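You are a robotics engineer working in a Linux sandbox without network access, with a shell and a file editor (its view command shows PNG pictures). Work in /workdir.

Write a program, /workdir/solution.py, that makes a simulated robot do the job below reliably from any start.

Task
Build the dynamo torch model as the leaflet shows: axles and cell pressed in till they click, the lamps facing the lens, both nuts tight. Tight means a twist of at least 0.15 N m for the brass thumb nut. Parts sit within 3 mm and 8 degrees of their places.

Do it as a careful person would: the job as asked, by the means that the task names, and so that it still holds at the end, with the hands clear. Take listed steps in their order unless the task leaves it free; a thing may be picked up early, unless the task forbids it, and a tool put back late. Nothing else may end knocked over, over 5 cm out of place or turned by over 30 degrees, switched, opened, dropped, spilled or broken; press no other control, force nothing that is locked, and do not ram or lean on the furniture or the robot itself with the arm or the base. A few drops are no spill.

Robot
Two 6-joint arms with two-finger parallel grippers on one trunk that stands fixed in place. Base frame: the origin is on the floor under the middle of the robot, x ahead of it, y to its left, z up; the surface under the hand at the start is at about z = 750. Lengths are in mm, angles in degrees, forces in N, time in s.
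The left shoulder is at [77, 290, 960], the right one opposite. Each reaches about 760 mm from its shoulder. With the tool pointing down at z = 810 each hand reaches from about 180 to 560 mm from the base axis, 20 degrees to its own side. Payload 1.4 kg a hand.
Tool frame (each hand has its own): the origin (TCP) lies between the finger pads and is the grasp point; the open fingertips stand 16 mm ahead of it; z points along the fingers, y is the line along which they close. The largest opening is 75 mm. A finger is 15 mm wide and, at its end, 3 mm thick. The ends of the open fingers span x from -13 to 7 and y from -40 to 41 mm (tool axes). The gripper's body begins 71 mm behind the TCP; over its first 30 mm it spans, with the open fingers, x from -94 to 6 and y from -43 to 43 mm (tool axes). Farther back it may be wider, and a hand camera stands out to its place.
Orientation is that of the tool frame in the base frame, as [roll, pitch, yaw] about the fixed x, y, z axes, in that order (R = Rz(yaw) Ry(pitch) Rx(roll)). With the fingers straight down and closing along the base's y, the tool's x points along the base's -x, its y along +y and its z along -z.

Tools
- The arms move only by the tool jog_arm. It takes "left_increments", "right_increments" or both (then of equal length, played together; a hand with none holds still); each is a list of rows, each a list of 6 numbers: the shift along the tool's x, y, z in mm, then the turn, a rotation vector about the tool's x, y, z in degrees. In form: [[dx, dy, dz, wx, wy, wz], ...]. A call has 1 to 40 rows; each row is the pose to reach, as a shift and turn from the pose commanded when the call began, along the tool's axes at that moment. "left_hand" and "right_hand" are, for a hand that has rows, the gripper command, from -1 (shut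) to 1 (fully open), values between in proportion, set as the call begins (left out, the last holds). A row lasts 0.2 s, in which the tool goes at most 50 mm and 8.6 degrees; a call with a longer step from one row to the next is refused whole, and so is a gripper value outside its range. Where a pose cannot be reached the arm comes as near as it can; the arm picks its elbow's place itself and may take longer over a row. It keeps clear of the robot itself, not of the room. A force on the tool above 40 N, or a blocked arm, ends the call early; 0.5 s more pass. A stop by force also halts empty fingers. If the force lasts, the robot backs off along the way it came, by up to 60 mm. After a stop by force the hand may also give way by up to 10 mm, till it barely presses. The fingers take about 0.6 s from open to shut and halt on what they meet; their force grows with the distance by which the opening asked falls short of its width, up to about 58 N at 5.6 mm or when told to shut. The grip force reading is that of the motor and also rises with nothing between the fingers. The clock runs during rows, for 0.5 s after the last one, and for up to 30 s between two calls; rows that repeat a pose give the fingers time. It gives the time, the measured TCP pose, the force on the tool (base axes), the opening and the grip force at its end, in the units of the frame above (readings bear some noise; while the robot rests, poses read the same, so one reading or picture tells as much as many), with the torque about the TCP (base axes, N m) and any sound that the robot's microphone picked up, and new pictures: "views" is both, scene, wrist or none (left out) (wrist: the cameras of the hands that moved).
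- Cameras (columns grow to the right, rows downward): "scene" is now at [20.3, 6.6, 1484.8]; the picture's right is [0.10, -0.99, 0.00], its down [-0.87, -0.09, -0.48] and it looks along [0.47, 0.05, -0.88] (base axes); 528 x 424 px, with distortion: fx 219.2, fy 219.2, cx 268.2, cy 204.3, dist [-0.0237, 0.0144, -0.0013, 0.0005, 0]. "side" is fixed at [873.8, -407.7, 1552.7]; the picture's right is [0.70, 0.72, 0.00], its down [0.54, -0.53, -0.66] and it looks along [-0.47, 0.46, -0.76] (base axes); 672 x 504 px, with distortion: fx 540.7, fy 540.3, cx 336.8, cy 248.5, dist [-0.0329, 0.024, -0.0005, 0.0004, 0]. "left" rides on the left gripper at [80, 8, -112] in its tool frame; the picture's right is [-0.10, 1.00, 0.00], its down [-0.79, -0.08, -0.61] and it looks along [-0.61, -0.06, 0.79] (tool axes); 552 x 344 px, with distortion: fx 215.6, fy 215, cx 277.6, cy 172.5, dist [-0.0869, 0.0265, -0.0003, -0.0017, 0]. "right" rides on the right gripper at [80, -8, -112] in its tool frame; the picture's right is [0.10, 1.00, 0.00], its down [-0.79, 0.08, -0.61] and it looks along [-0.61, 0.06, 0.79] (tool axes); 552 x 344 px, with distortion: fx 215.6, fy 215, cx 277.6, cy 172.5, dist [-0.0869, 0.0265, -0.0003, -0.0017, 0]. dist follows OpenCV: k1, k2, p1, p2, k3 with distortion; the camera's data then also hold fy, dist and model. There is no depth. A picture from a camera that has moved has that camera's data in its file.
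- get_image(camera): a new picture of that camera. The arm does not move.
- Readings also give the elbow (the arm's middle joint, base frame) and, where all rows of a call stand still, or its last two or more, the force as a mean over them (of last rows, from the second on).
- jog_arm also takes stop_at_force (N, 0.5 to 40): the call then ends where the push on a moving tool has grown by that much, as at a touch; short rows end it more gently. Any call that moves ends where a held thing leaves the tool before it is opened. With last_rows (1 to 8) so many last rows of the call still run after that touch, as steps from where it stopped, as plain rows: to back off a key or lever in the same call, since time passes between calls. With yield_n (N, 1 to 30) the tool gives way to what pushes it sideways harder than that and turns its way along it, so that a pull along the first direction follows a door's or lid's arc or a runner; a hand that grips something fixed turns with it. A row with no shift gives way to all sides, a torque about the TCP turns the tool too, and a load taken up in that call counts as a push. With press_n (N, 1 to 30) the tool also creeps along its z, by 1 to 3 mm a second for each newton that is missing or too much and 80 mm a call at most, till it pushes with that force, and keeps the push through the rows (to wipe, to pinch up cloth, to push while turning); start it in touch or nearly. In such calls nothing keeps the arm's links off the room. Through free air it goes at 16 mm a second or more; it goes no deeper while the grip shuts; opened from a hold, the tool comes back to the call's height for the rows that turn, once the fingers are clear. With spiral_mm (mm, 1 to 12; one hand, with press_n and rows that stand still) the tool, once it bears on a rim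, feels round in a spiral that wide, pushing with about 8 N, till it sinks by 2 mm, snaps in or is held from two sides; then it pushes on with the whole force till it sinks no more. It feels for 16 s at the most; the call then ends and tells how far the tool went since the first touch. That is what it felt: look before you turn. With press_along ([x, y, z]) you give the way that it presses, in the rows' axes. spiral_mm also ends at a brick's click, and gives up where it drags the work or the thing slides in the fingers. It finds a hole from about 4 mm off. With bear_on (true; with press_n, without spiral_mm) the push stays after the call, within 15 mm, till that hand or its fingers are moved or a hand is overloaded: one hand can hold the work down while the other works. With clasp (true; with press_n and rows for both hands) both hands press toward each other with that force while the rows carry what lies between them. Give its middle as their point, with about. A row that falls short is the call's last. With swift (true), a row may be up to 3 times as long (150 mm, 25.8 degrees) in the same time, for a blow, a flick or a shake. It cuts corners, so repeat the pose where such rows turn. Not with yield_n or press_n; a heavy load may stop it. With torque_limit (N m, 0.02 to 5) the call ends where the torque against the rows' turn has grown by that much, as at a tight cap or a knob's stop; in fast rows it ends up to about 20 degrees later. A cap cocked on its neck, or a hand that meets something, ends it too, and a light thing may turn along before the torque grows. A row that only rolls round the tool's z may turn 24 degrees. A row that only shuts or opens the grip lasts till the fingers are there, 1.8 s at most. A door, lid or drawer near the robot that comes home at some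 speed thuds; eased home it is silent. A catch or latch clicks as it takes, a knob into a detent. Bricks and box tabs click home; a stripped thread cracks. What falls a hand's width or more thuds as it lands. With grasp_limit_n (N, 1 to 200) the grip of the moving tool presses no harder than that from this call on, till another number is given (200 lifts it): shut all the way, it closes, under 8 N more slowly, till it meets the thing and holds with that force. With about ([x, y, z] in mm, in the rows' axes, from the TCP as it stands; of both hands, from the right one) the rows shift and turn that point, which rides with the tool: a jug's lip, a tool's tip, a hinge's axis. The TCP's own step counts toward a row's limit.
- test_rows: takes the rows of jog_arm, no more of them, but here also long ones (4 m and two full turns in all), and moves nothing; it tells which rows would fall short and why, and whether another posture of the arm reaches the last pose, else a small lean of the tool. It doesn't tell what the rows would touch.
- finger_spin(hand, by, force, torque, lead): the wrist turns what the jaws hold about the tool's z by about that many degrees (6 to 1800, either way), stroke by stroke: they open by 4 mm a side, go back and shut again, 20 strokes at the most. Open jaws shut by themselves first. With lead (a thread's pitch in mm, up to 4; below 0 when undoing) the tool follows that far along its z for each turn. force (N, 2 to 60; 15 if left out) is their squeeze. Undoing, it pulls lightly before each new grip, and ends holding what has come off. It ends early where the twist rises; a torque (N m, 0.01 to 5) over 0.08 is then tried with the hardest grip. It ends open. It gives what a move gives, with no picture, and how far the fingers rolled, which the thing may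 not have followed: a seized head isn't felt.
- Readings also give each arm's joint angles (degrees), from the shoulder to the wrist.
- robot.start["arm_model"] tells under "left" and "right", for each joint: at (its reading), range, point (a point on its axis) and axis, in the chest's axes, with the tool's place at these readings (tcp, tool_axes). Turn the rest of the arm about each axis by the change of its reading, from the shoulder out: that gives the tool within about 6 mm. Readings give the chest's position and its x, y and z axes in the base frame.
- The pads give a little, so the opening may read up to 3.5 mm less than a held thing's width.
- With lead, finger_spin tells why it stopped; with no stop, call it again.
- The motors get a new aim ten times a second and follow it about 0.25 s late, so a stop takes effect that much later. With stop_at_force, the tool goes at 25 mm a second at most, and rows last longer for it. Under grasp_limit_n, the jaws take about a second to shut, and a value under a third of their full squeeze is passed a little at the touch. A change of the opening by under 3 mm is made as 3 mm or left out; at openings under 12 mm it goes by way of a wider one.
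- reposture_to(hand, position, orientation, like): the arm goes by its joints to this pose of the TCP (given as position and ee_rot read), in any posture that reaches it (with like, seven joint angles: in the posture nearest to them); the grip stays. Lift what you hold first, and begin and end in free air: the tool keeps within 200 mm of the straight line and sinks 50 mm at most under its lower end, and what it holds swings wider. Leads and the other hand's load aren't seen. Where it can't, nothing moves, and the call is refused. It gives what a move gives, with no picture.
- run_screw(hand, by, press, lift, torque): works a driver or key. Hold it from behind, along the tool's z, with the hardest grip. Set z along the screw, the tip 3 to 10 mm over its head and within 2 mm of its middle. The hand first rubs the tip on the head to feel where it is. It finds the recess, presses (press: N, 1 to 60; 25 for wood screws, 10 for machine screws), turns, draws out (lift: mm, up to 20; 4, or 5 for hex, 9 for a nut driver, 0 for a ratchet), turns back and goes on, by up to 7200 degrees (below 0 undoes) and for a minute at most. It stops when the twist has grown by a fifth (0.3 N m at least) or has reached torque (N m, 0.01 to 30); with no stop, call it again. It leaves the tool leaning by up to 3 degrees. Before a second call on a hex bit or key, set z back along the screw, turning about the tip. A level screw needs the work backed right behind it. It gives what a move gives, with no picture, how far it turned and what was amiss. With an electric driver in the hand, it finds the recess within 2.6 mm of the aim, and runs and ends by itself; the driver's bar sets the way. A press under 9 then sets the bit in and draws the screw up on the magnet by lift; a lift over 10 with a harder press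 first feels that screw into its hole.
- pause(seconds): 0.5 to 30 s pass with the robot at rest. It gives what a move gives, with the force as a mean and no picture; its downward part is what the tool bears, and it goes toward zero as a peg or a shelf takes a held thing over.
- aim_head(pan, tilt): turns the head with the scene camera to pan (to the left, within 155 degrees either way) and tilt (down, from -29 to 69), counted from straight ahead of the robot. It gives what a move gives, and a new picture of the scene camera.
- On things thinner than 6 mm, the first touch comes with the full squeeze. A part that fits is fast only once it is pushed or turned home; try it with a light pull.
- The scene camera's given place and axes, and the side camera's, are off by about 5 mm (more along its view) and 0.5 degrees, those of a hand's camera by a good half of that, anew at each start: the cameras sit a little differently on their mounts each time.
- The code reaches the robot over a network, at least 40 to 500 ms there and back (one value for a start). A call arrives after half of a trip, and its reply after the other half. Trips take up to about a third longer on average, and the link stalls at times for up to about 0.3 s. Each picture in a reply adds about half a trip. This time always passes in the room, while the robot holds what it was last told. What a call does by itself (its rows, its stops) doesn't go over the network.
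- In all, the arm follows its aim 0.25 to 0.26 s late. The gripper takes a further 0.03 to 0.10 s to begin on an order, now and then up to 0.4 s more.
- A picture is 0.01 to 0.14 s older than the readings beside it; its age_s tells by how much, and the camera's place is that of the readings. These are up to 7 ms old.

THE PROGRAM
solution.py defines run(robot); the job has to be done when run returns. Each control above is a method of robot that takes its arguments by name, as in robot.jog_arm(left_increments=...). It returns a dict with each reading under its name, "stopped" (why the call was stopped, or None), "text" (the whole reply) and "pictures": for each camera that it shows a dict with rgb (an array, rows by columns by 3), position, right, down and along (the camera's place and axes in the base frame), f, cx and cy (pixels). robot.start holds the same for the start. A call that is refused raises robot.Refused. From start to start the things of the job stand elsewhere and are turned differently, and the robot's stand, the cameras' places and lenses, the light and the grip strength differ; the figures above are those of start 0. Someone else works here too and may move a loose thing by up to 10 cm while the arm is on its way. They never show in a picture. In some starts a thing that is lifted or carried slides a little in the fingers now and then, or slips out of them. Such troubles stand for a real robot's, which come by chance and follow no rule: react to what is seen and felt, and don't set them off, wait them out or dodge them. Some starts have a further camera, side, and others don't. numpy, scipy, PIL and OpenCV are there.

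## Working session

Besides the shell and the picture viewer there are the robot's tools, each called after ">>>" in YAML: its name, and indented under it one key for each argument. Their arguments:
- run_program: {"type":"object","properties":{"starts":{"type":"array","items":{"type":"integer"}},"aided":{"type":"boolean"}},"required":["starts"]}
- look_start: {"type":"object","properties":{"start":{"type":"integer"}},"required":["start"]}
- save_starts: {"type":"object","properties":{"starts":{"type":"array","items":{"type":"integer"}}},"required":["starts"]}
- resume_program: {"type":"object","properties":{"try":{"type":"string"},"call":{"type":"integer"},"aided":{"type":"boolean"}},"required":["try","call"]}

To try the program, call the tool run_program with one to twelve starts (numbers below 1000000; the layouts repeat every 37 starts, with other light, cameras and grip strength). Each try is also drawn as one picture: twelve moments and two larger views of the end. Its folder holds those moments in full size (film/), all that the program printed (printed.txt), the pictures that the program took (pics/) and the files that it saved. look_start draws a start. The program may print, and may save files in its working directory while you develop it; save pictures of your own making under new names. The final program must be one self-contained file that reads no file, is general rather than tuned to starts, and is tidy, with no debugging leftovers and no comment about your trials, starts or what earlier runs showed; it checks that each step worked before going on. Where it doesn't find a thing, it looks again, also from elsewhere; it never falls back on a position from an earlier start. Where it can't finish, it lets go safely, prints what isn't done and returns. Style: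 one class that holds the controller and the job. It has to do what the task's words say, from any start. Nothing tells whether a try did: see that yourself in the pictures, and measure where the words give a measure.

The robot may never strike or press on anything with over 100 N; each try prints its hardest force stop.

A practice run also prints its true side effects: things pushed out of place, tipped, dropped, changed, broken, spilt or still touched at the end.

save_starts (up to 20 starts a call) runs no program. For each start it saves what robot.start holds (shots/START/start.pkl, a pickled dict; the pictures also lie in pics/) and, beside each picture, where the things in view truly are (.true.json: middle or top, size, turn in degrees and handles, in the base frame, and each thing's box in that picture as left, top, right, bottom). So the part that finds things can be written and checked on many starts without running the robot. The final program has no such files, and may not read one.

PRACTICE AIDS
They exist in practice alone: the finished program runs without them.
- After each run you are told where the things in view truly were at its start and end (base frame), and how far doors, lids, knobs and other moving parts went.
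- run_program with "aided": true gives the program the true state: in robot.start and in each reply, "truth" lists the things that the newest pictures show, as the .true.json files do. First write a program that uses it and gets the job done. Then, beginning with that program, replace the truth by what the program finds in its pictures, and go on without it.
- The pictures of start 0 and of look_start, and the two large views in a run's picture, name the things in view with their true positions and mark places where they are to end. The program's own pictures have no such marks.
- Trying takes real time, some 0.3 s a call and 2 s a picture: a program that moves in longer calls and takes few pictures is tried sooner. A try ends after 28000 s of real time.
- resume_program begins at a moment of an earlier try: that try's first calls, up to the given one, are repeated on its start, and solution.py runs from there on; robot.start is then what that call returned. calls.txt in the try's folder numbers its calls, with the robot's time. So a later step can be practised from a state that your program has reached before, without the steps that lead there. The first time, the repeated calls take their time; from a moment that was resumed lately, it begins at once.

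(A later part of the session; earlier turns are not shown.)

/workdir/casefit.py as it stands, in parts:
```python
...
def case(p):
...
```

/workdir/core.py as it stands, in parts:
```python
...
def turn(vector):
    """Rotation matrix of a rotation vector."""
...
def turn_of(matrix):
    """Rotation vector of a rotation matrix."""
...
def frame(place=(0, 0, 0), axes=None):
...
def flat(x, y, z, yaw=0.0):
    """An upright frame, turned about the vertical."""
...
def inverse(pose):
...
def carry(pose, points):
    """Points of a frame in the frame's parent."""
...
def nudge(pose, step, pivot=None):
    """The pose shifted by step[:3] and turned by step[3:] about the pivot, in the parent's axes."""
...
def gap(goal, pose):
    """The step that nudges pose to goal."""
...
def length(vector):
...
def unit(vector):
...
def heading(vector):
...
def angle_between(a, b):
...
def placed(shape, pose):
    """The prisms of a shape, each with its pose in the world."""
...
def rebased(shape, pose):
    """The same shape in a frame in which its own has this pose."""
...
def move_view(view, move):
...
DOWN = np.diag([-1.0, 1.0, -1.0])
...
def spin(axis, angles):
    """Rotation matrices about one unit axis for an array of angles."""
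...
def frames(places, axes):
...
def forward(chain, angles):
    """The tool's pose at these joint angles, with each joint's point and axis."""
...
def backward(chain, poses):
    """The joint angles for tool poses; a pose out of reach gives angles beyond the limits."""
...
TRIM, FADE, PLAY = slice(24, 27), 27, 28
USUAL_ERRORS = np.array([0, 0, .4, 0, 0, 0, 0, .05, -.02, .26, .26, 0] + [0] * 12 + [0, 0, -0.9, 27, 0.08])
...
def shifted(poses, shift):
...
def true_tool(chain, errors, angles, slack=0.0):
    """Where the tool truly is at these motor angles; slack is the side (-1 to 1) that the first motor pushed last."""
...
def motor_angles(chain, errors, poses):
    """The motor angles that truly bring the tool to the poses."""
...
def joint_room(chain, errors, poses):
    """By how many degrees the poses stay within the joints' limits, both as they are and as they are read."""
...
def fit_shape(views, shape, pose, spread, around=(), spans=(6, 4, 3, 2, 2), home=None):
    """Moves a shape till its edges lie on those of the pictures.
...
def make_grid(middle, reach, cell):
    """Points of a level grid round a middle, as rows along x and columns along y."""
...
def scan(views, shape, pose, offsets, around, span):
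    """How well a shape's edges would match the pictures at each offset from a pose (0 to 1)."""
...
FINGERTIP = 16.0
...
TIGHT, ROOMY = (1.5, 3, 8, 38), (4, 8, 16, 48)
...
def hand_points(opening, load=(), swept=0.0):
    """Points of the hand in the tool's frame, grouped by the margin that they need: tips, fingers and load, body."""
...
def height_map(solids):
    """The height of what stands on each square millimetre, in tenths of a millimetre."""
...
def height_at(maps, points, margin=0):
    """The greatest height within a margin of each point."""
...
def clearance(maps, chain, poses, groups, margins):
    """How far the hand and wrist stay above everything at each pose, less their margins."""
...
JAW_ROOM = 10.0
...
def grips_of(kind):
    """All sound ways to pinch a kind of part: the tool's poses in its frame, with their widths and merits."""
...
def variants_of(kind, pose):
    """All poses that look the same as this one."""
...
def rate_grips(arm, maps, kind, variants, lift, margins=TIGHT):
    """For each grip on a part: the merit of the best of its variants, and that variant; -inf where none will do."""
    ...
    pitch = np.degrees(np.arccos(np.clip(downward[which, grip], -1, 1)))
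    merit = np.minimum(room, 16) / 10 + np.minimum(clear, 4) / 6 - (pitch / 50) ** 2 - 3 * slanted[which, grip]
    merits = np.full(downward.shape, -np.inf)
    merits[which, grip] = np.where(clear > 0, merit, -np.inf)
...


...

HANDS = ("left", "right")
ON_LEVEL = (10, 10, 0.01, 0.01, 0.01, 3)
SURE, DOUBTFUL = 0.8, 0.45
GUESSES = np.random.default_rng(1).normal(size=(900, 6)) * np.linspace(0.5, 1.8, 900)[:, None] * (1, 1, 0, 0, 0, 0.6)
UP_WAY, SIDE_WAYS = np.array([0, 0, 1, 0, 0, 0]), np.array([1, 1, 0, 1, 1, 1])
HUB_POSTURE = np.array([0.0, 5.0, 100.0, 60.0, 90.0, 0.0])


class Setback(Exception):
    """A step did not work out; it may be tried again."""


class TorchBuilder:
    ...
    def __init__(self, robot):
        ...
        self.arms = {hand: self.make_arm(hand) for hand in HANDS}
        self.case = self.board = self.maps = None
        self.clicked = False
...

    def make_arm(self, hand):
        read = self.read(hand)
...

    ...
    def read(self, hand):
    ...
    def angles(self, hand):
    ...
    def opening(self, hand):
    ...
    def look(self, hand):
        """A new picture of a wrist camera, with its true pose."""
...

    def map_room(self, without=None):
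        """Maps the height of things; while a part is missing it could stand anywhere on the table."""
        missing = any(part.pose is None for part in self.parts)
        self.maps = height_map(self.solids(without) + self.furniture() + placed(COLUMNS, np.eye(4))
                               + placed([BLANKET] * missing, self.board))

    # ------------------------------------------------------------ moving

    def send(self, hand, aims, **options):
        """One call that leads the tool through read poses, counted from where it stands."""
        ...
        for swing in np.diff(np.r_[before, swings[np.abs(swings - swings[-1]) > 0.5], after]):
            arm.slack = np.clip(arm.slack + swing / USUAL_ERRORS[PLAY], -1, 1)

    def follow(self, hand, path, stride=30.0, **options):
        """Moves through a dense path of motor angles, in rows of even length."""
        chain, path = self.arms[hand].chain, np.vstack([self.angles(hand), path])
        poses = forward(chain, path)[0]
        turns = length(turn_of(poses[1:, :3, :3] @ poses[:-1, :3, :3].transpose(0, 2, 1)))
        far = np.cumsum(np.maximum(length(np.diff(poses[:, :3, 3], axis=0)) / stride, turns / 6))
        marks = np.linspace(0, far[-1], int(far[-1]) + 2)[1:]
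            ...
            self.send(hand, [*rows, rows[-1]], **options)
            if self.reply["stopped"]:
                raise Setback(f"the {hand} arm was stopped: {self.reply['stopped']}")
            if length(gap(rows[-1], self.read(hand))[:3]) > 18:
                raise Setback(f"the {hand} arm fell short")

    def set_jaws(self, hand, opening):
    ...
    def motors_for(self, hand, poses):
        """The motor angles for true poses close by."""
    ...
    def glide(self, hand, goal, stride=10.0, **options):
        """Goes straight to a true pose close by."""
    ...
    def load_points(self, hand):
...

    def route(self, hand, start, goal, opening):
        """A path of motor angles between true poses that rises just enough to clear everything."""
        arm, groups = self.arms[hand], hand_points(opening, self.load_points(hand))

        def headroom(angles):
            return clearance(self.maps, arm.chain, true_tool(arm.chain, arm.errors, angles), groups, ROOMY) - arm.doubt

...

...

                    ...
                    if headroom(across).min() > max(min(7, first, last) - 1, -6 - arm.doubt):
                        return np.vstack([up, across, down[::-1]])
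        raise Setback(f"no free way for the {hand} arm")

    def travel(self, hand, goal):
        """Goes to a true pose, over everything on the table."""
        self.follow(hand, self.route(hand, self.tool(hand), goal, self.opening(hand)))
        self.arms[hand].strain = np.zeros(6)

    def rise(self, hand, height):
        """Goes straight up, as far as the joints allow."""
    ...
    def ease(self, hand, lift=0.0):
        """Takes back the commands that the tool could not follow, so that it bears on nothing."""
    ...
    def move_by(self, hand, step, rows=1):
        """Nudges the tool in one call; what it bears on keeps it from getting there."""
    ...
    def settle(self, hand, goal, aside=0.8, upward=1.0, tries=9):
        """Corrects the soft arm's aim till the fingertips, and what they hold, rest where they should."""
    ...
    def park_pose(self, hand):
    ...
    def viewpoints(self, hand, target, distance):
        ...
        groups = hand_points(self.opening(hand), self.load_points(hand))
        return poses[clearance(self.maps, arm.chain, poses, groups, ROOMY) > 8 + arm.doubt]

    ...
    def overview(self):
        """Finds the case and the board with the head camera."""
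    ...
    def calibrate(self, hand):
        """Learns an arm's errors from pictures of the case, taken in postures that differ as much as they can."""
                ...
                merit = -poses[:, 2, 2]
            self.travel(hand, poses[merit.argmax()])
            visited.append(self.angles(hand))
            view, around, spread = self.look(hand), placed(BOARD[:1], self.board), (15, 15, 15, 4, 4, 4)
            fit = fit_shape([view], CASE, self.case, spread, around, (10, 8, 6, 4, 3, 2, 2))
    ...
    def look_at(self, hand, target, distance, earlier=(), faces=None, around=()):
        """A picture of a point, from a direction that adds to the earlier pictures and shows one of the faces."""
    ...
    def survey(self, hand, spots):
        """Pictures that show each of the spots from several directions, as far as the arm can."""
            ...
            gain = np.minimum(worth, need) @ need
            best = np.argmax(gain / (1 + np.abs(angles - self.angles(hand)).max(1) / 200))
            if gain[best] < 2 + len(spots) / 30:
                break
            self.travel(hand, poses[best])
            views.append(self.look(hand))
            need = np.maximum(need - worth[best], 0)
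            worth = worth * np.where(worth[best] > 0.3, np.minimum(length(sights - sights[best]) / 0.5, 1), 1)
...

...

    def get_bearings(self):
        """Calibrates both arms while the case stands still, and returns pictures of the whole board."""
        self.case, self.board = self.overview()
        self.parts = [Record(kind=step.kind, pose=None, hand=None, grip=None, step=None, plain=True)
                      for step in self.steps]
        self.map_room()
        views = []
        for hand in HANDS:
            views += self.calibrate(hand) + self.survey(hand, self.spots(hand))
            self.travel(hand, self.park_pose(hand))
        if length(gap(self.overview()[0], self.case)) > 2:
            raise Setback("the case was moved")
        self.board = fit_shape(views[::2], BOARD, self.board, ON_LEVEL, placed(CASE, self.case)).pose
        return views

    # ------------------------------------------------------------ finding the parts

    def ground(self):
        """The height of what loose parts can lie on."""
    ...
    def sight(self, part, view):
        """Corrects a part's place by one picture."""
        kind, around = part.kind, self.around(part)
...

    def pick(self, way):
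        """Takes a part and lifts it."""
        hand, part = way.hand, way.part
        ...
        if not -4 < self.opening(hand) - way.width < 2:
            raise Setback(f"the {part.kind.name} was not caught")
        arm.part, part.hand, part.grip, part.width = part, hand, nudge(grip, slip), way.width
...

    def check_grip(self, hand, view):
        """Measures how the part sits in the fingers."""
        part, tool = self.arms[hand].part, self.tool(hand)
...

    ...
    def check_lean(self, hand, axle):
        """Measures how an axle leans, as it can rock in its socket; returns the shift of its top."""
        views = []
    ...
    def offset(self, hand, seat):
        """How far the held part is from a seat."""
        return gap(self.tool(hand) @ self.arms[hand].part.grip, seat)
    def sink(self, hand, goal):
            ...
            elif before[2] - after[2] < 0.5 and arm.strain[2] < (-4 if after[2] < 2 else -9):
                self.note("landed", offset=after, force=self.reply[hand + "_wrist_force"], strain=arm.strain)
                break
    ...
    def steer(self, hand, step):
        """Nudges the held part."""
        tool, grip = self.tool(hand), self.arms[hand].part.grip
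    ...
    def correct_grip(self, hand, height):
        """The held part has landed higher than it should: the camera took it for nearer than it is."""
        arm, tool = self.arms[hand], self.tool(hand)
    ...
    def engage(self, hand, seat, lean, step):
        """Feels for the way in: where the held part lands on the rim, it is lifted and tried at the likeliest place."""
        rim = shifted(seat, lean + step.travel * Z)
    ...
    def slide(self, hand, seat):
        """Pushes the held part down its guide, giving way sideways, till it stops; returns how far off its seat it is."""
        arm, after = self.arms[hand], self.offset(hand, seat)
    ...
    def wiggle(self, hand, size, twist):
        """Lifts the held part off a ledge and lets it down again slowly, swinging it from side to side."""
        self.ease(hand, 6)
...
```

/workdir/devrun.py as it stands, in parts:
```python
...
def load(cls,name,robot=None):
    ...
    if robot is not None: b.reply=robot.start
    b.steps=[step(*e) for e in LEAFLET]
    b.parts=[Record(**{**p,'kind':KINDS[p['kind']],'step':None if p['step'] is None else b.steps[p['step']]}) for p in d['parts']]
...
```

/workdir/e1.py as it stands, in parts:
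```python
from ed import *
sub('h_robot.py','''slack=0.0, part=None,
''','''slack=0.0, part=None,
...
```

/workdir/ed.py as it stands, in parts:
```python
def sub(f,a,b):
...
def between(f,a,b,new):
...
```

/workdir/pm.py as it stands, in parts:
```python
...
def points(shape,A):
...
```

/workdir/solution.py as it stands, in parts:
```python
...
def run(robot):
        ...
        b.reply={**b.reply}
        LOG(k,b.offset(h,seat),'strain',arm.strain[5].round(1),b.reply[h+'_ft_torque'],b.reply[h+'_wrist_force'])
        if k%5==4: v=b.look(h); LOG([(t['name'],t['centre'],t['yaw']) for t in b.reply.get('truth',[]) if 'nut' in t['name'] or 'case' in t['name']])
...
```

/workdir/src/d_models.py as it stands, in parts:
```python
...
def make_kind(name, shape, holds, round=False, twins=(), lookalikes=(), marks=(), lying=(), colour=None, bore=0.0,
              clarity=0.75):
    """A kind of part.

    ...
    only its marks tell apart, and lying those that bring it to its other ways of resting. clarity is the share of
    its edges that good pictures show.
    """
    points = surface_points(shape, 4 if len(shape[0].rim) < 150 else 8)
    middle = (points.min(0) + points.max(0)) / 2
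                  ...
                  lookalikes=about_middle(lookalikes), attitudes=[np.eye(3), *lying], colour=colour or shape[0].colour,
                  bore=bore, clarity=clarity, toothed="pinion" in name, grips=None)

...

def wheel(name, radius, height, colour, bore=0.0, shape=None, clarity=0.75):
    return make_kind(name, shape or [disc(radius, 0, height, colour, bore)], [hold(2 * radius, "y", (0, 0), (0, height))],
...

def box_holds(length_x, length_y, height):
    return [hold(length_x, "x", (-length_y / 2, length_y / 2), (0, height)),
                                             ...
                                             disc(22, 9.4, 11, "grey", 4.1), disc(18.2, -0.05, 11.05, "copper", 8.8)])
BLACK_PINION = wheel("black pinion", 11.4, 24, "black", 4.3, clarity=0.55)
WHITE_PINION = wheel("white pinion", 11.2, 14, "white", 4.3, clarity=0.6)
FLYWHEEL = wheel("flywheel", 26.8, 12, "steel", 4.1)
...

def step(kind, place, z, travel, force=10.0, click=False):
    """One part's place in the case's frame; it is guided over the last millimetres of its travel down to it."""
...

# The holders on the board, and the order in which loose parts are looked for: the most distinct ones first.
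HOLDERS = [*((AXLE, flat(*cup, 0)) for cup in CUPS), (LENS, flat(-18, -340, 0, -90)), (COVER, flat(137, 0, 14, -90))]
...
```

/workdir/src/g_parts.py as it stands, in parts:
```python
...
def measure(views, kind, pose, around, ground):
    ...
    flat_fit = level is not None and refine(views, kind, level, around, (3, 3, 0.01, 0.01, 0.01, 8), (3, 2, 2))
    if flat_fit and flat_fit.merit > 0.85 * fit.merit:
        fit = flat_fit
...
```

View /workdir/v/m.png

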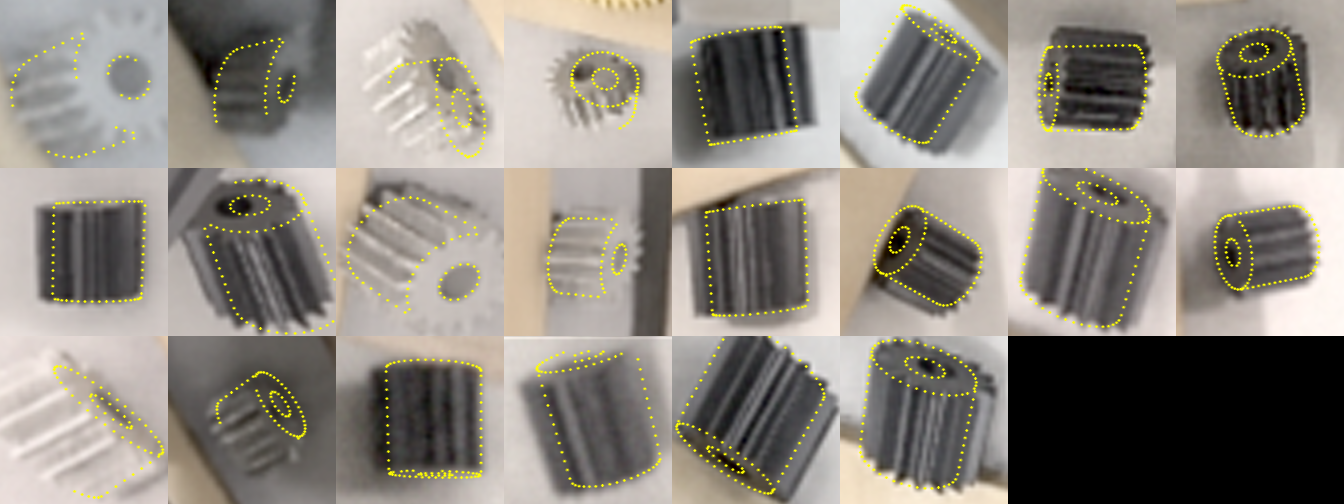

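```bash
cd /workdir && python - <<'E'
from ed import *
sub('d_models.py','''              clarity=0.75):
    """A kind of part.''','''              clarity=0.75, body=None):
    """A kind of part.''')
sub('d_models.py','''    points = surface_points(shape, 4 if''','''    points = surface_points(body or shape, 4 if''')
sub('d_models.py','''    its edges that good pictures show.
''','''    its edges that good pictures show. body is its solid core, where teeth make it look wider.
''')
between('d_models.py','def wheel(','def box_holds','''def wheel(name, radius, height, colour, bore=0.0, shape=None, clarity=0.75, teeth=0.0):
    return make_kind(name, shape or [disc(radius + teeth, 0, height, colour, bore)],
                     [hold(2 * radius, "y", (0, 0), (0, height))], round=True, twins=[UPSIDE_DOWN], lying=[ON_FACE],
                     colour=colour, bore=bore, clarity=clarity, body=[disc(radius, 0, height, colour)] if teeth else None)


''')
sub('d_models.py','toothed="pinion" in name','toothed=bool(body)')
sub('d_models.py','4.3, clarity=0.55)','4.3, clarity=0.55, teeth=1.3)')
sub('d_models.py','4.3, clarity=0.6)','4.3, clarity=0.6, teeth=1.3)')
E
cat > t61.py <<'E'
from t40 import *
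D=[]
for run in ['020_start2','016_start0','016_start6','016_start8','016_start31','016_start1','016_start3','016_start9','016_start25','016_start32','016_start16','016_start29']:
    b=load(B,f'runs/{run}/state.pkl'); st=int(run.split('start')[1]); g=b.ground()
    for kind in (BLACK_PINION,WHITE_PINION):
        p,t=[(q,t) for n,q,t in truth(b,st) if n==NAMES.get(kind.name,kind.name)][0]
        place=np.r_[p[:2]+(3,-2),height_at(g,p)]; D.append((nearest_views(b.views,p,4),kind,place,b.solids(),g,p,t))
for r in map(float,sys.argv[1:]):
    for K,c in((BLACK_PINION,'black'),(WHITE_PINION,'white')):
        K.shape=[disc(r,0,K.height,c,4.3)]; line='%.1f %s'%(r,c)
        for views,kind,place,solids,g,p,t in D:
            if kind is K:
                f=recognise(views,kind,place,solids,g); line+=' |%d:%.0f%s m%.2f e%.1f'%(t['tilt'],angle_between(f.pose[:3,2],Z),'f'*f.level,f.merit,length(carry(f.pose,kind.middle)-p))
        print(line,flush=True)
E
python t61.py 12.0 12.5 > o1.txt & python t61.py 13.0 13.5 > o2.txt; wait; cat o1.txt o2.txt
```

```text
12.0 black |0:0f m1.02 e0.5 |0:0f m1.18 e1.5 |0:0f m1.04 e1.4 |0:0f m0.83 e0.6 |0:5 m1.22 e2.4 |90:90f m0.54 e1.5 |90:90f m0.86 e1.4 |90:90f m0.87 e1.3 |90:90f m1.14 e1.7 |90:90f m0.91 e1.9 |90:93 m1.17 e3.0 |90:90f m1.02 e1.7
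12.0 white |0:0f m0.70 e1.2 |0:0f m1.01 e0.5 |29:34 m0.63 e1.3 |0:0f m0.78 e0.6 |90:90f m0.46 e5.0 |0:11 m0.69 e2.3 |0:0f m0.82 e1.0 |32:32 m0.74 e0.9 |0:0f m0.93 e2.4 |90:90f m0.57 e3.2 |0:0f m0.77 e0.3 |0:0f m0.79 e0.8
12.5 black |0:0f m1.08 e0.3 |0:0f m1.27 e0.7 |0:0f m1.16 e1.0 |0:0f m0.98 e0.6 |0:0f m1.34 e1.4 |90:90f m0.67 e0.9 |90:90f m0.89 e1.8 |90:82 m1.09 e2.3 |90:90f m1.25 e1.9 |90:95 m1.11 e1.8 |90:93 m1.22 e1.7 |90:90f m0.99 e1.5
12.5 white |0:0f m0.77 e0.2 |0:0f m1.05 e0.4 |29:31 m0.65 e1.4 |0:0f m0.76 e0.4 |90:90f m0.60 e1.2 |0:0f m0.85 e0.8 |0:4 m0.84 e0.9 |32:32 m0.84 e2.8 |0:0f m0.96 e3.3 |90:92 m0.80 e4.2 |0:0f m0.72 e0.4 |0:0f m0.77 e0.2
13.0 black |0:0f m1.10 e0.3 |0:0f m1.54 e0.6 |0:0f m1.26 e0.8 |0:0f m1.15 e0.6 |0:0f m1.51 e1.4 |90:90f m0.72 e0.8 |90:84 m0.97 e2.1 |90:82 m1.13 e1.5 |90:90f m1.23 e2.5 |90:97 m1.10 e1.4 |90:93 m1.25 e1.5 |90:94 m1.10 e1.3
13.0 white |0:0f m0.85 e0.4 |0:0f m1.14 e0.3 |29:30 m0.66 e1.3 |0:0f m0.76 e0.9 |90:90f m0.75 e2.4 |0:0f m0.93 e1.0 |0:0f m0.60 e1.7 |32:33 m0.81 e2.1 |0:0f m0.92 e3.2 |90:92 m0.80 e3.7 |0:0f m0.64 e0.7 |0:0f m0.84 e0.6
13.5 black |0:0f m1.06 e0.3 |0:0f m1.51 e0.6 |0:0f m1.08 e0.7 |0:1 m1.15 e1.2 |0:0f m1.41 e1.5 |90:90f m0.68 e0.7 |90:83 m0.91 e2.3 |90:82 m1.24 e1.0 |90:90f m1.23 e2.8 |90:97 m1.05 e1.2 |90:93 m1.28 e1.3 |90:90f m1.00 e1.3
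13.5 white |0:0f m0.90 e0.5 |0:0f m1.08 e0.4 |29:29 m0.68 e1.4 |0:0f m0.72 e1.5 |90:4 m0.52 e6.1 |0:0f m0.91 e1.0 |0:2 m0.69 e4.1 |32:32 m0.86 e0.9 |0:0f m0.90 e3.3 |90:93 m0.78 e3.3 |0:0f m0.56 e1.0 |0:0f m0.90 e1.0
```

```bash
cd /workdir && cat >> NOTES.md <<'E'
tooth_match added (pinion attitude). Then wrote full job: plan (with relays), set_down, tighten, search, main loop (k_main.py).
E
python - <<'E'
from ed import *
sub('d_models.py','4.3, clarity=0.55, teeth=1.3)','4.3, clarity=0.62, teeth=1.5)')
sub('d_models.py','4.3, clarity=0.6, teeth=1.3)','4.3, clarity=0.58, teeth=1.5)')
sub('g_parts.py','flat_fit.merit > 0.85 * fit.merit','flat_fit.merit > 0.78 * fit.merit')
between('d_models.py','def step(','# The holders on the board','''def make_step(kind, place, z, travel, click=False):
    """One part's place in the case's frame; it is guided over the last millimetres of its travel down to it."""
    span = 0 if kind.round or kind is LEVER else np.abs(kind.points[:, :2]).max()
    return Record(kind=kind, seat=frame((*place, z)), travel=travel, click=click, span=span, part=None, done=False)


AXLE_TOP, STUD_TOP, COVER_TOP, THREAD = FLOOR + 46, FLOOR + 64.5, FLOOR + 53, 5.0
LEAFLET = [*((AXLE, hole, FLOOR - 8, 8, True) for hole in (HOLE_A, HOLE_B, HOLE_LEVER)),
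           *((kind, hole, z, AXLE_TOP - z) for kind, hole, z in (
               (COIL, HOLE_B, FLOOR), (BLACK_PINION, HOLE_A, FLOOR), (LEVER, HOLE_LEVER, FLOOR),
               (FLYWHEEL, HOLE_B, FLOOR + 11), (GEAR, HOLE_A, FLOOR + 24), (WHITE_PINION, HOLE_B, FLOOR + 23))),
           (SWITCH, (58.35, -24.1), FLOOR, 8.1), (CELL, CELL_RING, FLOOR, 7.7, True),
           *((kind, (x, 12.35), FLOOR, 10.9) for kind, x in ((LAMP_BOARD, 85.5), (REFLECTOR, 112.55), (LENS, 134.15))),
           *((SLEEVE, stud, FLOOR, STUD_TOP - FLOOR) for stud in STUDS),
           (COVER, np.mean(STUDS, 0), FLOOR + 48, STUD_TOP - FLOOR - 48),
           *((NUT, stud, COVER_TOP + THREAD, STUD_TOP - COVER_TOP - THREAD) for stud in STUDS)]

''')
sub('g_plan.py','''    merit = np.minimum(room, 16) / 10 + np.minimum(clear, 4) / 6 - (pitch / 50) ** 2 - 3 * slanted[which, grip]
''','''    grazing = np.maximum(0.6 - tools[:, 2, :3] @ unit(arm.mount[:3, 3]), 0)
    merit = (np.minimum(room, 16) / 10 + np.minimum(clear, 4) / 6 - (pitch / 50) ** 2 - 3 * slanted[which, grip]
             - 2 * grazing)
''')
open('src/g_plan.py','a').write('''

def link(kind, start, end):
    """The best single move of a part between two rated poses: its hand, its grip and the poses that go with them."""
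    merits = start.merits + grips_of(kind).merits + end.merits
    best = np.unravel_index(merits.argmax(), merits.shape)
    return Record(merit=merits[best], hand=HANDS[best[0]], index=best[1], start=start.poses[best], end=end.poses[best])


def longest_run(flags):
    """The first index and the length of the longest run of true values round a ring."""
    edges = np.flatnonzero(np.diff(np.r_[0, flags, flags, 0].astype(int)))
    firsts, counts = np.r_[edges[::2], 0], np.r_[edges[1::2] - edges[::2], 0]
    return firsts[counts.argmax()], counts.max()
''')
# ---- robot
between('h_robot.py','HANDS = (','class Setback','''ON_LEVEL = (10, 10, 0.01, 0.01, 0.01, 3)
SURE, DOUBTFUL = 0.8, 0.45
UP_WAY, SIDE_WAYS, ROUND_WAY = np.array([(0, 0, 1, 0, 0, 0), (1, 1, 0, 1, 1, 1), (0, 0, 0, 0, 0, 1)], float)
GUESSES = np.random.default_rng(1).normal(size=(900, 6)) * np.linspace(0.5, 1.8, 900)[:, None] * (1, 1, 0, 0, 0, 0.6)
HUB_POSTURE = np.array([0.0, 5.0, 100.0, 60.0, 90.0, 0.0])
TIGHT_TWIST, AIMED_TWIST = 0.22, 0.33


''')
sub('g_plan.py','SPINS = ','HANDS = ("left", "right")\nSPINS = ')
between('h_robot.py','        self.case = self.board = self.maps = None','    def make_arm','''        self.case = self.board = self.maps = self.sky = None
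        self.clicked, self.case_lost, self.setbacks, self.dice = False, False, 0, np.random.default_rng(0)
        self.steps, self.parts = [make_step(*entry) for entry in LEAFLET], []

''')
between('h_robot.py','    def map_room(','    # ------------------------------------------------------------ moving','''    def map_room(self, without=None):
        """Maps the height of things, and how high the hands must travel: what is missing could stand anywhere."""
        solids = self.solids(without) + self.furniture() + placed(COLUMNS, np.eye(4))
        self.maps = self.sky = height_map(solids)
        if self.missing() or self.case_lost:
            self.sky = height_map(solids + placed([BLANKET], shifted(self.board, 40 * self.case_lost * Z)))

''')
sub('h_robot.py','''            arm.slack = np.clip(arm.slack + swing / USUAL_ERRORS[PLAY], -1, 1)
''','''            arm.slack = np.clip(arm.slack + swing / USUAL_ERRORS[PLAY], -1, 1)
        part = arm.part
        if part is not None and self.opening(hand) < part.width - 4:
            part.pose, part.hand, part.last, arm.part = None, None, self.tool(hand)[:3, 3], None
            raise Setback(f"the {part.kind.name} slipped out of the fingers")
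        if self.reply["stopped"] and "torque_limit" not in options:
            raise Setback(f"the {hand} arm was stopped: {self.reply['stopped']}")
''')
sub('h_robot.py','''            if self.reply["stopped"]:
                raise Setback(f"the {hand} arm was stopped: {self.reply['stopped']}")
            if length''','''            if self.reply["stopped"]:
                break
            if length''')
sub('h_robot.py','return clearance(self.maps, arm.chain, true_tool(','return clearance(self.sky, arm.chain, true_tool(')
sub('h_robot.py','return poses[clearance(self.maps, arm.chain, poses, groups, ROOMY)','return poses[clearance(self.sky, arm.chain, poses, groups, ROOMY)')
sub('h_robot.py','''        self.follow(hand, self.route(hand, self.tool(hand), goal, self.opening(hand)))
        self.arms[hand].strain = np.zeros(6)
''','''        path = self.route(hand, goal)
        if path is None:
            raise Setback(f"no free way for the {hand} arm")
        self.follow(hand, path)
        self.arms[hand].strain = np.zeros(6)

    def visit(self, hand, poses):
        """Goes to the first of some poses that has a free way to it; returns its index."""
        for index, pose in enumerate(poses[:12]):
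            path = self.route(hand, pose)
            if path is not None:
                self.follow(hand, path)
                return index
''')
sub('h_robot.py','''    def route(self, hand, start, goal, opening):
        """A path of motor angles between true poses that rises just enough to clear everything."""
        arm, groups = self.arms[hand], hand_points(opening, self.load_points(hand))
''','''    def route(self, hand, goal):
        """A path of motor angles to a true pose that rises just enough to clear everything, if there is one."""
        arm, start, groups = self.arms[hand], self.tool(hand), hand_points(self.opening(hand), self.load_points(hand))
''')
sub('h_robot.py','''                        return np.vstack([up, across, down[::-1]])
        raise Setback(f"no free way for the {hand} arm")
''','''                        return np.vstack([up, across, down[::-1]])
''')
sub('h_robot.py','''            self.travel(hand, poses[merit.argmax()])
            visited.append''','''            self.visit(hand, poses[np.argsort(-merit)])
            visited.append''')
sub('h_robot.py','''        self.travel(hand, poses[merit.argmax()])
        return self.look(hand)
''','''        merit += self.dice.normal(size=len(merit)) * min(self.setbacks, 3) * 3
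        return None if self.visit(hand, poses[np.argsort(-merit)]) is None else self.look(hand)
''')
sub('h_robot.py','''            best = np.argmax(gain / (1 + np.abs(angles - self.angles(hand)).max(1) / 200))
            if gain[best] < 2 + len(spots) / 30:
                break
            self.travel(hand, poses[best])
            views.append(self.look(hand))
''','''            effort = 1 + np.abs(angles - self.angles(hand)).max(1) / 200 + self.dice.random(len(gain)) * self.setbacks / 4
            order = np.argsort(-gain / effort)
            reached = self.visit(hand, poses[order]) if gain[order[0]] > 2 + len(spots) / 30 else None
            if reached is None:
                break
            best = order[reached]
            views.append(self.look(hand))
''')
between('h_robot.py','    def get_bearings(','','''    def get_bearings(self):
        """Calibrates both arms while the case stands still, and returns pictures of the whole board."""
        for hand, arm in self.arms.items():
            self.follow(hand, np.linspace(self.angles(hand), backward(arm.chain, self.park_pose(hand)), 40))
        self.case, self.board = self.overview()
        self.parts = [Record(kind=step.kind, pose=None, last=None, step=None, hand=None, grip=None, way=None,
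                             width=0.0, checked=True, level=True, failures=0) for step in self.steps]
        self.map_room()
        views = []
        for hand in HANDS:
            views += self.calibrate(hand) + self.survey(hand, self.spots(hand))
            self.travel(hand, self.park_pose(hand))
        if length(gap(self.overview()[0], self.case)) > 2:
            raise Setback("the case was moved")
        self.board = fit_shape(views[::2], BOARD, self.board, ON_LEVEL, placed(CASE, self.case)).pose
        return views

''')
E
cat > src/i_stock.py <<'E'
    # ------------------------------------------------------------ finding the parts

    def ground(self):
        """The height of what loose parts can lie on."""
        return height_map(placed(BOARD[:1], self.board) + placed(CASE[:2], self.case))

    def around(self, part, reach=90):
        return near(self.solids(part), carry(part.pose, part.kind.middle), part.kind.radius + reach)

    def missing(self, kind=None):
        return [part for part in self.parts if part.pose is None and (kind is None or part.kind is kind)]

    def nearer_hand(self, point):
        """The hand that reaches a point more easily; the other one gets out of its way."""
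        hand = min(HANDS, key=lambda h: length(self.arms[h].chain.points[0] - point))
        self.make_way(hand)
        return hand

    def make_way(self, hand):
        """Parks the other arm."""
        for other in HANDS:
            if other != hand and length(gap(self.park_pose(other), self.tool(other))[:3]) > 30:
                self.travel(other, self.park_pose(other))

    def take_stock(self, views):
        """Finds the missing parts: first those that wait in holders, then the loose ones."""
        for kind, holder in HOLDERS:
            pose = self.board @ holder
            middle = carry(pose, kind.middle)
            if self.missing(kind) and not any(part.pose is not None and length(gap(part.pose, pose)[:2]) < 10
                                              for part in self.parts):
                fit = refine(nearest_views(views, middle, 4), kind, pose, near(self.solids(), middle, kind.radius + 90),
                             (2, 2, 0.3, 1, 1, 1))
                self.note("holder", kind=kind, fit=fit, pose=pose)
                if fit.merit > DOUBTFUL:
                    self.missing(kind)[0].pose = fit.pose
        self.map_room()
        self.locate(views)
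        self.map_room()

    def locate(self, views):
        """Looks for the missing parts in the pictures, and takes a closer look at what is in doubt."""
        ground, furniture = self.ground(), self.furniture()
        grid = carry(self.board, make_grid((15, 8), (219, 450), 3))
        grid[..., 2] = height_at(ground, grid)
        strange, colour = evidence(views, self.solids() + furniture + placed([TABLE], self.board), grid)
        strange *= height_at(height_map(furniture[:-1]), grid) <= TABLE_TOP
        for kind in SEARCH_ORDER:
            for part in self.missing(kind):
                taken = height_map([solid for other in self.parts if other.pose is not None and other.hand is None
                                    for solid in placed(other.kind.shape, other.pose)])
                fits = []
                for place in likely_places(kind, strange * (height_at(taken, grid, 9) <= TABLE_TOP), colour, grid, 6):
                    fits.append(recognise(views, kind, place, self.solids(), ground))
                    if fits[-1].merit > SURE:
                        break
                fits.sort(key=lambda fit: -fit.merit)
                self.note("found", kind=kind, fits=fits)
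                for fit in fits[:3]:
                    if 0.2 < fit.merit <= SURE:
                        fit = self.inspect(kind, fit.pose)
                    if fit.merit > DOUBTFUL:
                        part.pose, part.level, part.checked = fit.pose, fit.level, fit.level and fit.lead > 1
                        break

    def close_ups(self, hand, kind, pose, around, count):
        """Pictures of a part from close by and from different sides."""
        views, faces = [], pose[:3, :3] @ kind.marks[0].normal if kind.marks else None
        for _ in range(count):
            for distance in (195, 230, 270, 320):
                view = self.look_at(hand, carry(pose, kind.middle), distance, views, faces, around)
                if view is not None:
                    views.append(view)
                    break
        return views

    def inspect(self, kind, pose, part=None):
        """The fit of a part in close pictures."""
        middle, ground = carry(pose, kind.middle), self.ground()
        around = near(self.solids(part), middle, kind.radius + 90)
        views = self.close_ups(self.nearer_hand(middle), kind, pose, around, 3)
        fit = measure(views, kind, pose, around, ground)
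        if fit.merit < SURE:
            place = np.r_[middle[:2], height_at(ground, middle)]
            fit = max(fit, recognise(views, kind, place, around, ground), key=lambda f: f.merit)
        self.note("inspected", kind=kind, fit=fit, views=views, around=around)
        return fit

    def lose(self, part):
        part.pose, part.last = None, carry(part.pose, part.kind.middle)
        self.map_room()

    def update_stock(self, kind):
        """Makes sure where all parts of a kind are: looks closely, then round the last known place, then everywhere."""
        for wide in (False, True, None):
            for part in self.parts:
                if part.kind is kind and part.pose is not None and not part.checked:
                    fit = self.inspect(kind, part.pose, part)
                    part.pose, part.level, part.checked = fit.pose, fit.level, True
                    if fit.merit < DOUBTFUL:
                        self.lose(part)
            self.map_room()
            lost, views = [part.last for part in self.missing(kind) if part.last is not None], []
            if not self.missing(kind):
                return
            for hand in HANDS if wide else ():
                self.make_way(hand)
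                views += self.survey(hand, self.spots(hand))
            for place in lost if wide is False else ():
                spots = np.vstack([self.spots(hand) for hand in HANDS])
                views += self.survey(self.nearer_hand(place), spots[length((spots - place)[:, :2]) < 125])
            if views:
                self.take_stock(views)
        raise Setback(f"the {kind.name} was not found")

    def move_case(self, pose):
        for part in self.parts:
            if part.step is not None:
                part.pose = pose @ inverse(self.case) @ part.pose
        self.case = pose

    def check_case(self, view, spans=(6, 4, 3, 2, 2)):
        """Corrects the case's pose by one picture."""
        level = flat(*self.case[:2, 3], BOARD_TOP, heading(self.case[:, 0]))
        shape = CASE + [solid for part in self.parts if part.step is not None
                        for solid in rebased(part.kind.shape, inverse(self.case) @ part.pose)]
        fit = fit_shape([view], shape, level, (spans[0], spans[0], 1, 0.2, 0.2, 2), placed(BOARD, self.board), spans)
        self.note("case", fit=fit, view=view, shape=shape, change=gap(fit.pose, self.case))
        self.case_lost = fit.share < 0.35
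        if self.case_lost:
            raise Setback("the case is no longer where it was")
        self.move_case(fit.pose)

    def find_case_again(self):
        """Finds the case with the head camera, and then more exactly with a hand's."""
        self.map_room()
        for hand in HANDS:
            self.travel(hand, self.park_pose(hand))
        pose = self.overview()[0]
        self.move_case(pose @ flat(0, 0, 0, 180) @ frame((0, -24.8, 0)) if pose[:3, 0] @ self.case[:3, 0] < 0 else pose)
        self.map_room()
        middle = carry(self.case, FLOOR * Z)
        view = self.look_at(self.nearer_hand(middle), middle, 290)
        if view is None:
            raise Setback("the case is out of sight")
        self.check_case(view, (12, 8, 6, 4, 3, 2, 2))
        self.map_room()

E
cat > src/j_job.py <<'E'
    # ------------------------------------------------------------ planning moves

    def rate(self, kind, pose, lift):
        """For each hand and each grip on a part in a pose: its merit, and the variant of the pose that it takes."""
        variants = variants_of(kind, pose)
        merits = np.array([rate_grips(arm, self.maps, kind, variants, lift) for arm in self.arms.values()])
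        for size in ((2, len(variants), 1), (2, 1, merits.shape[2])):
            merits += self.dice.normal(size=size) * min(self.setbacks, 4) / 8
        return Record(merits=merits.max(1), poses=variants[merits.argmax(1)])

    def resting_place(self, kind):
        """A random pose in which a part could be set down on a free patch of the board, if there is room for it."""
        axes = turn(Z * self.dice.uniform(0, 360)) @ self.dice.choice([a for a in kind.attitudes if abs(a).max(0).min() > 0.99])
        offsets = (kind.points - kind.middle) @ axes.T
        spots = make_grid((7, 0), (150, 360), 10).reshape(-1, 3) - offsets[:, 2].min() * Z
        spots = carry(self.board, spots[(np.abs(spots[:, :2] - (7, 0)) + 0.6 * kind.radius < (160, 368)).all(1)])
        handy = np.min([np.abs(length((spots - arm.chain.points[0])[:, :2]) - 330) for arm in self.arms.values()], 0) < 130
        free = (height_at(self.maps, spots[:, None] + offsets, 8 if kind.radius > 40 else 16) < BOARD_TOP + 1).all(1)
        return frame(self.dice.choice(spots[handy & free]) - axes @ kind.middle, axes) if (handy & free).any() else None

    def first_leg(self, kind, start, seat, direct):
        """The first move of the best way from a start to the seat by one or two resting places, or the direct one."""
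        ways, rests = [direct], []
        for count in range(160):
            pose = self.resting_place(kind)
            if pose is not None:
                rest = self.rate(kind, pose, 40)
                rest.leg, rest.onward = link(kind, start, rest), link(kind, rest, seat).merit
                ways.append(Record(**{**vars(rest.leg), "merit": min(rest.leg.merit, rest.onward) - 1.5}))
                for first, second in [pair for other in rests for pair in ((rest, other), (other, rest))]:
                    merit = min(first.leg.merit, second.onward) - 3
                    if merit > max(way.merit for way in ways):
                        ways.append(Record(**{**vars(first.leg), "merit": min(merit, link(kind, first, second).merit - 3)}))
                rests.append(rest)
            if count > 15 and max(way.merit for way in ways) > 4.5 - count / 20:
                break
        return max(ways, key=lambda way: way.merit)

    def plan(self, step):
        """The next move that brings a part to a step's seat, or to where it can be taken in a better way."""
        kind, ways = step.kind, []
        parts = [part for part in self.parts if part.kind is kind and part.step is None]
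        for part in [part for part in parts if part.hand] or parts:
            self.map_room(part)
            start, seat = self.rate(kind, part.pose, 50), self.rate(kind, self.case @ step.seat, step.travel + 15)
            if part.hand:
                start.merits[:] = -np.inf
                start.merits[HANDS.index(part.hand), part.way.index] = 2
            way = link(kind, start, seat)
            way.merit -= 3 * (not part.level) + 3 * (part.failures > 1)
            way.seats, way.part = True, part
            ways.append((way, start, seat))
        for direct, start, seat in sorted(ways, key=lambda entry: -entry[0].merit):
            self.map_room(direct.part)
            way = direct if direct.merit > 3.5 or np.isinf(start.merits).all() else self.first_leg(kind, start, seat, direct)
            way.seats, way.part = way is direct, direct.part
            self.note("plan", way=way, direct=direct)
            if way.merit > -np.inf:
                return way
        for part in parts:
            part.checked = bool(part.hand)
        raise Setback(f"no way to move the {kind.name}")

    # ------------------------------------------------------------ taking and leaving parts

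    def sight(self, part, view):
        """Corrects a part's place by one picture."""
        kind, around = part.kind, self.around(part)
        offsets = make_grid((0, 0), (9, 9), 1.5).reshape(-1, 3)
        scores = scan([view], kind.shape, part.pose, offsets, around, 1.5) - 0.008 * length(offsets)
        pose = shifted(part.pose, offsets[scores.argmax()])
        fit = refine([view], kind, pose, around, (3, 3, 0.01, 0.01, 0.01, 0.3), (3, 2, 2))
        self.note("sight", part=part, fit=fit, view=view, around=around)
        if fit.merit < 0.4:
            raise Setback(f"the {kind.name} is no longer where it was")
        part.pose = fit.pose

    def pick(self, way):
        """Takes a part and lifts it."""
        hand, part, grips = way.hand, way.part, grips_of(way.part.kind)
        part.pose, part.width, part.checked, grip = way.start, grips.widths[way.index], False, grips.poses[way.index]
        self.map_room()
        self.make_way(hand)
        self.set_jaws(hand, part.width + JAW_ROOM)
        tips = carry(part.pose @ grip, hand_points(part.width)[0])[:, 2].min()
        height = carry(part.pose, part.kind.points)[:, 2].max() - tips + 18
        self.travel(hand, shifted(part.pose @ grip, height * Z))
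        self.sight(part, self.look(hand))
        tool = part.pose @ grip
        self.glide(hand, shifted(tool, (height - 12) * Z))
        self.settle(hand, shifted(tool, (height - 12) * Z), 1.2, 5)
        self.glide(hand, tool, stop_at_force=25)
        self.settle(hand, tool)
        slip = gap(inverse(self.tool(hand)) @ part.pose, inverse(grip)) * (1, 0, 1, 0, 1, 0)
        self.set_jaws(hand, 0)
        self.note("closed", way=way)
        if not -4 < self.opening(hand) - part.width < 2:
            self.set_jaws(hand, part.width + JAW_ROOM)
            raise Setback(f"the {part.kind.name} was not caught")
        self.arms[hand].part, part.hand, part.way, part.grip = part, hand, way, nudge(inverse(grip), slip)
        part.checked, part.failures = True, 0
        self.map_room()
        self.rise(hand, 25)

    def check_grip(self, hand, view):
        """Measures how the part sits in the fingers."""
        part, tool = self.arms[hand].part, self.tool(hand)
        pinch, axes = tool @ frame((0, 0, 10)), np.kron(np.eye(2), tool[:3, :3])
        spread = axes @ np.diag(np.array([1.5, 0.5, 0.3, 0.3, 0.5 if part.level else 4, 0.5]) ** 2) @ axes.T
        spread[5, 5] += 2 * (part.kind in (LAMP_BOARD, LENS))
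        shape, view.solids = rebased(part.kind.shape, inverse(pinch) @ tool @ part.grip), []
        fit = fit_shape([view], shape, pinch, spread, self.solids(), (5, 3, 2, 2))
        self.note("grip", fit=fit, view=view, shape=shape, change=inverse(pinch) @ fit.pose)
        part.grip = inverse(tool) @ fit.pose @ inverse(pinch) @ tool @ part.grip
        view.solids = placed(part.kind.shape, tool @ part.grip)

    def release(self, hand, pose):
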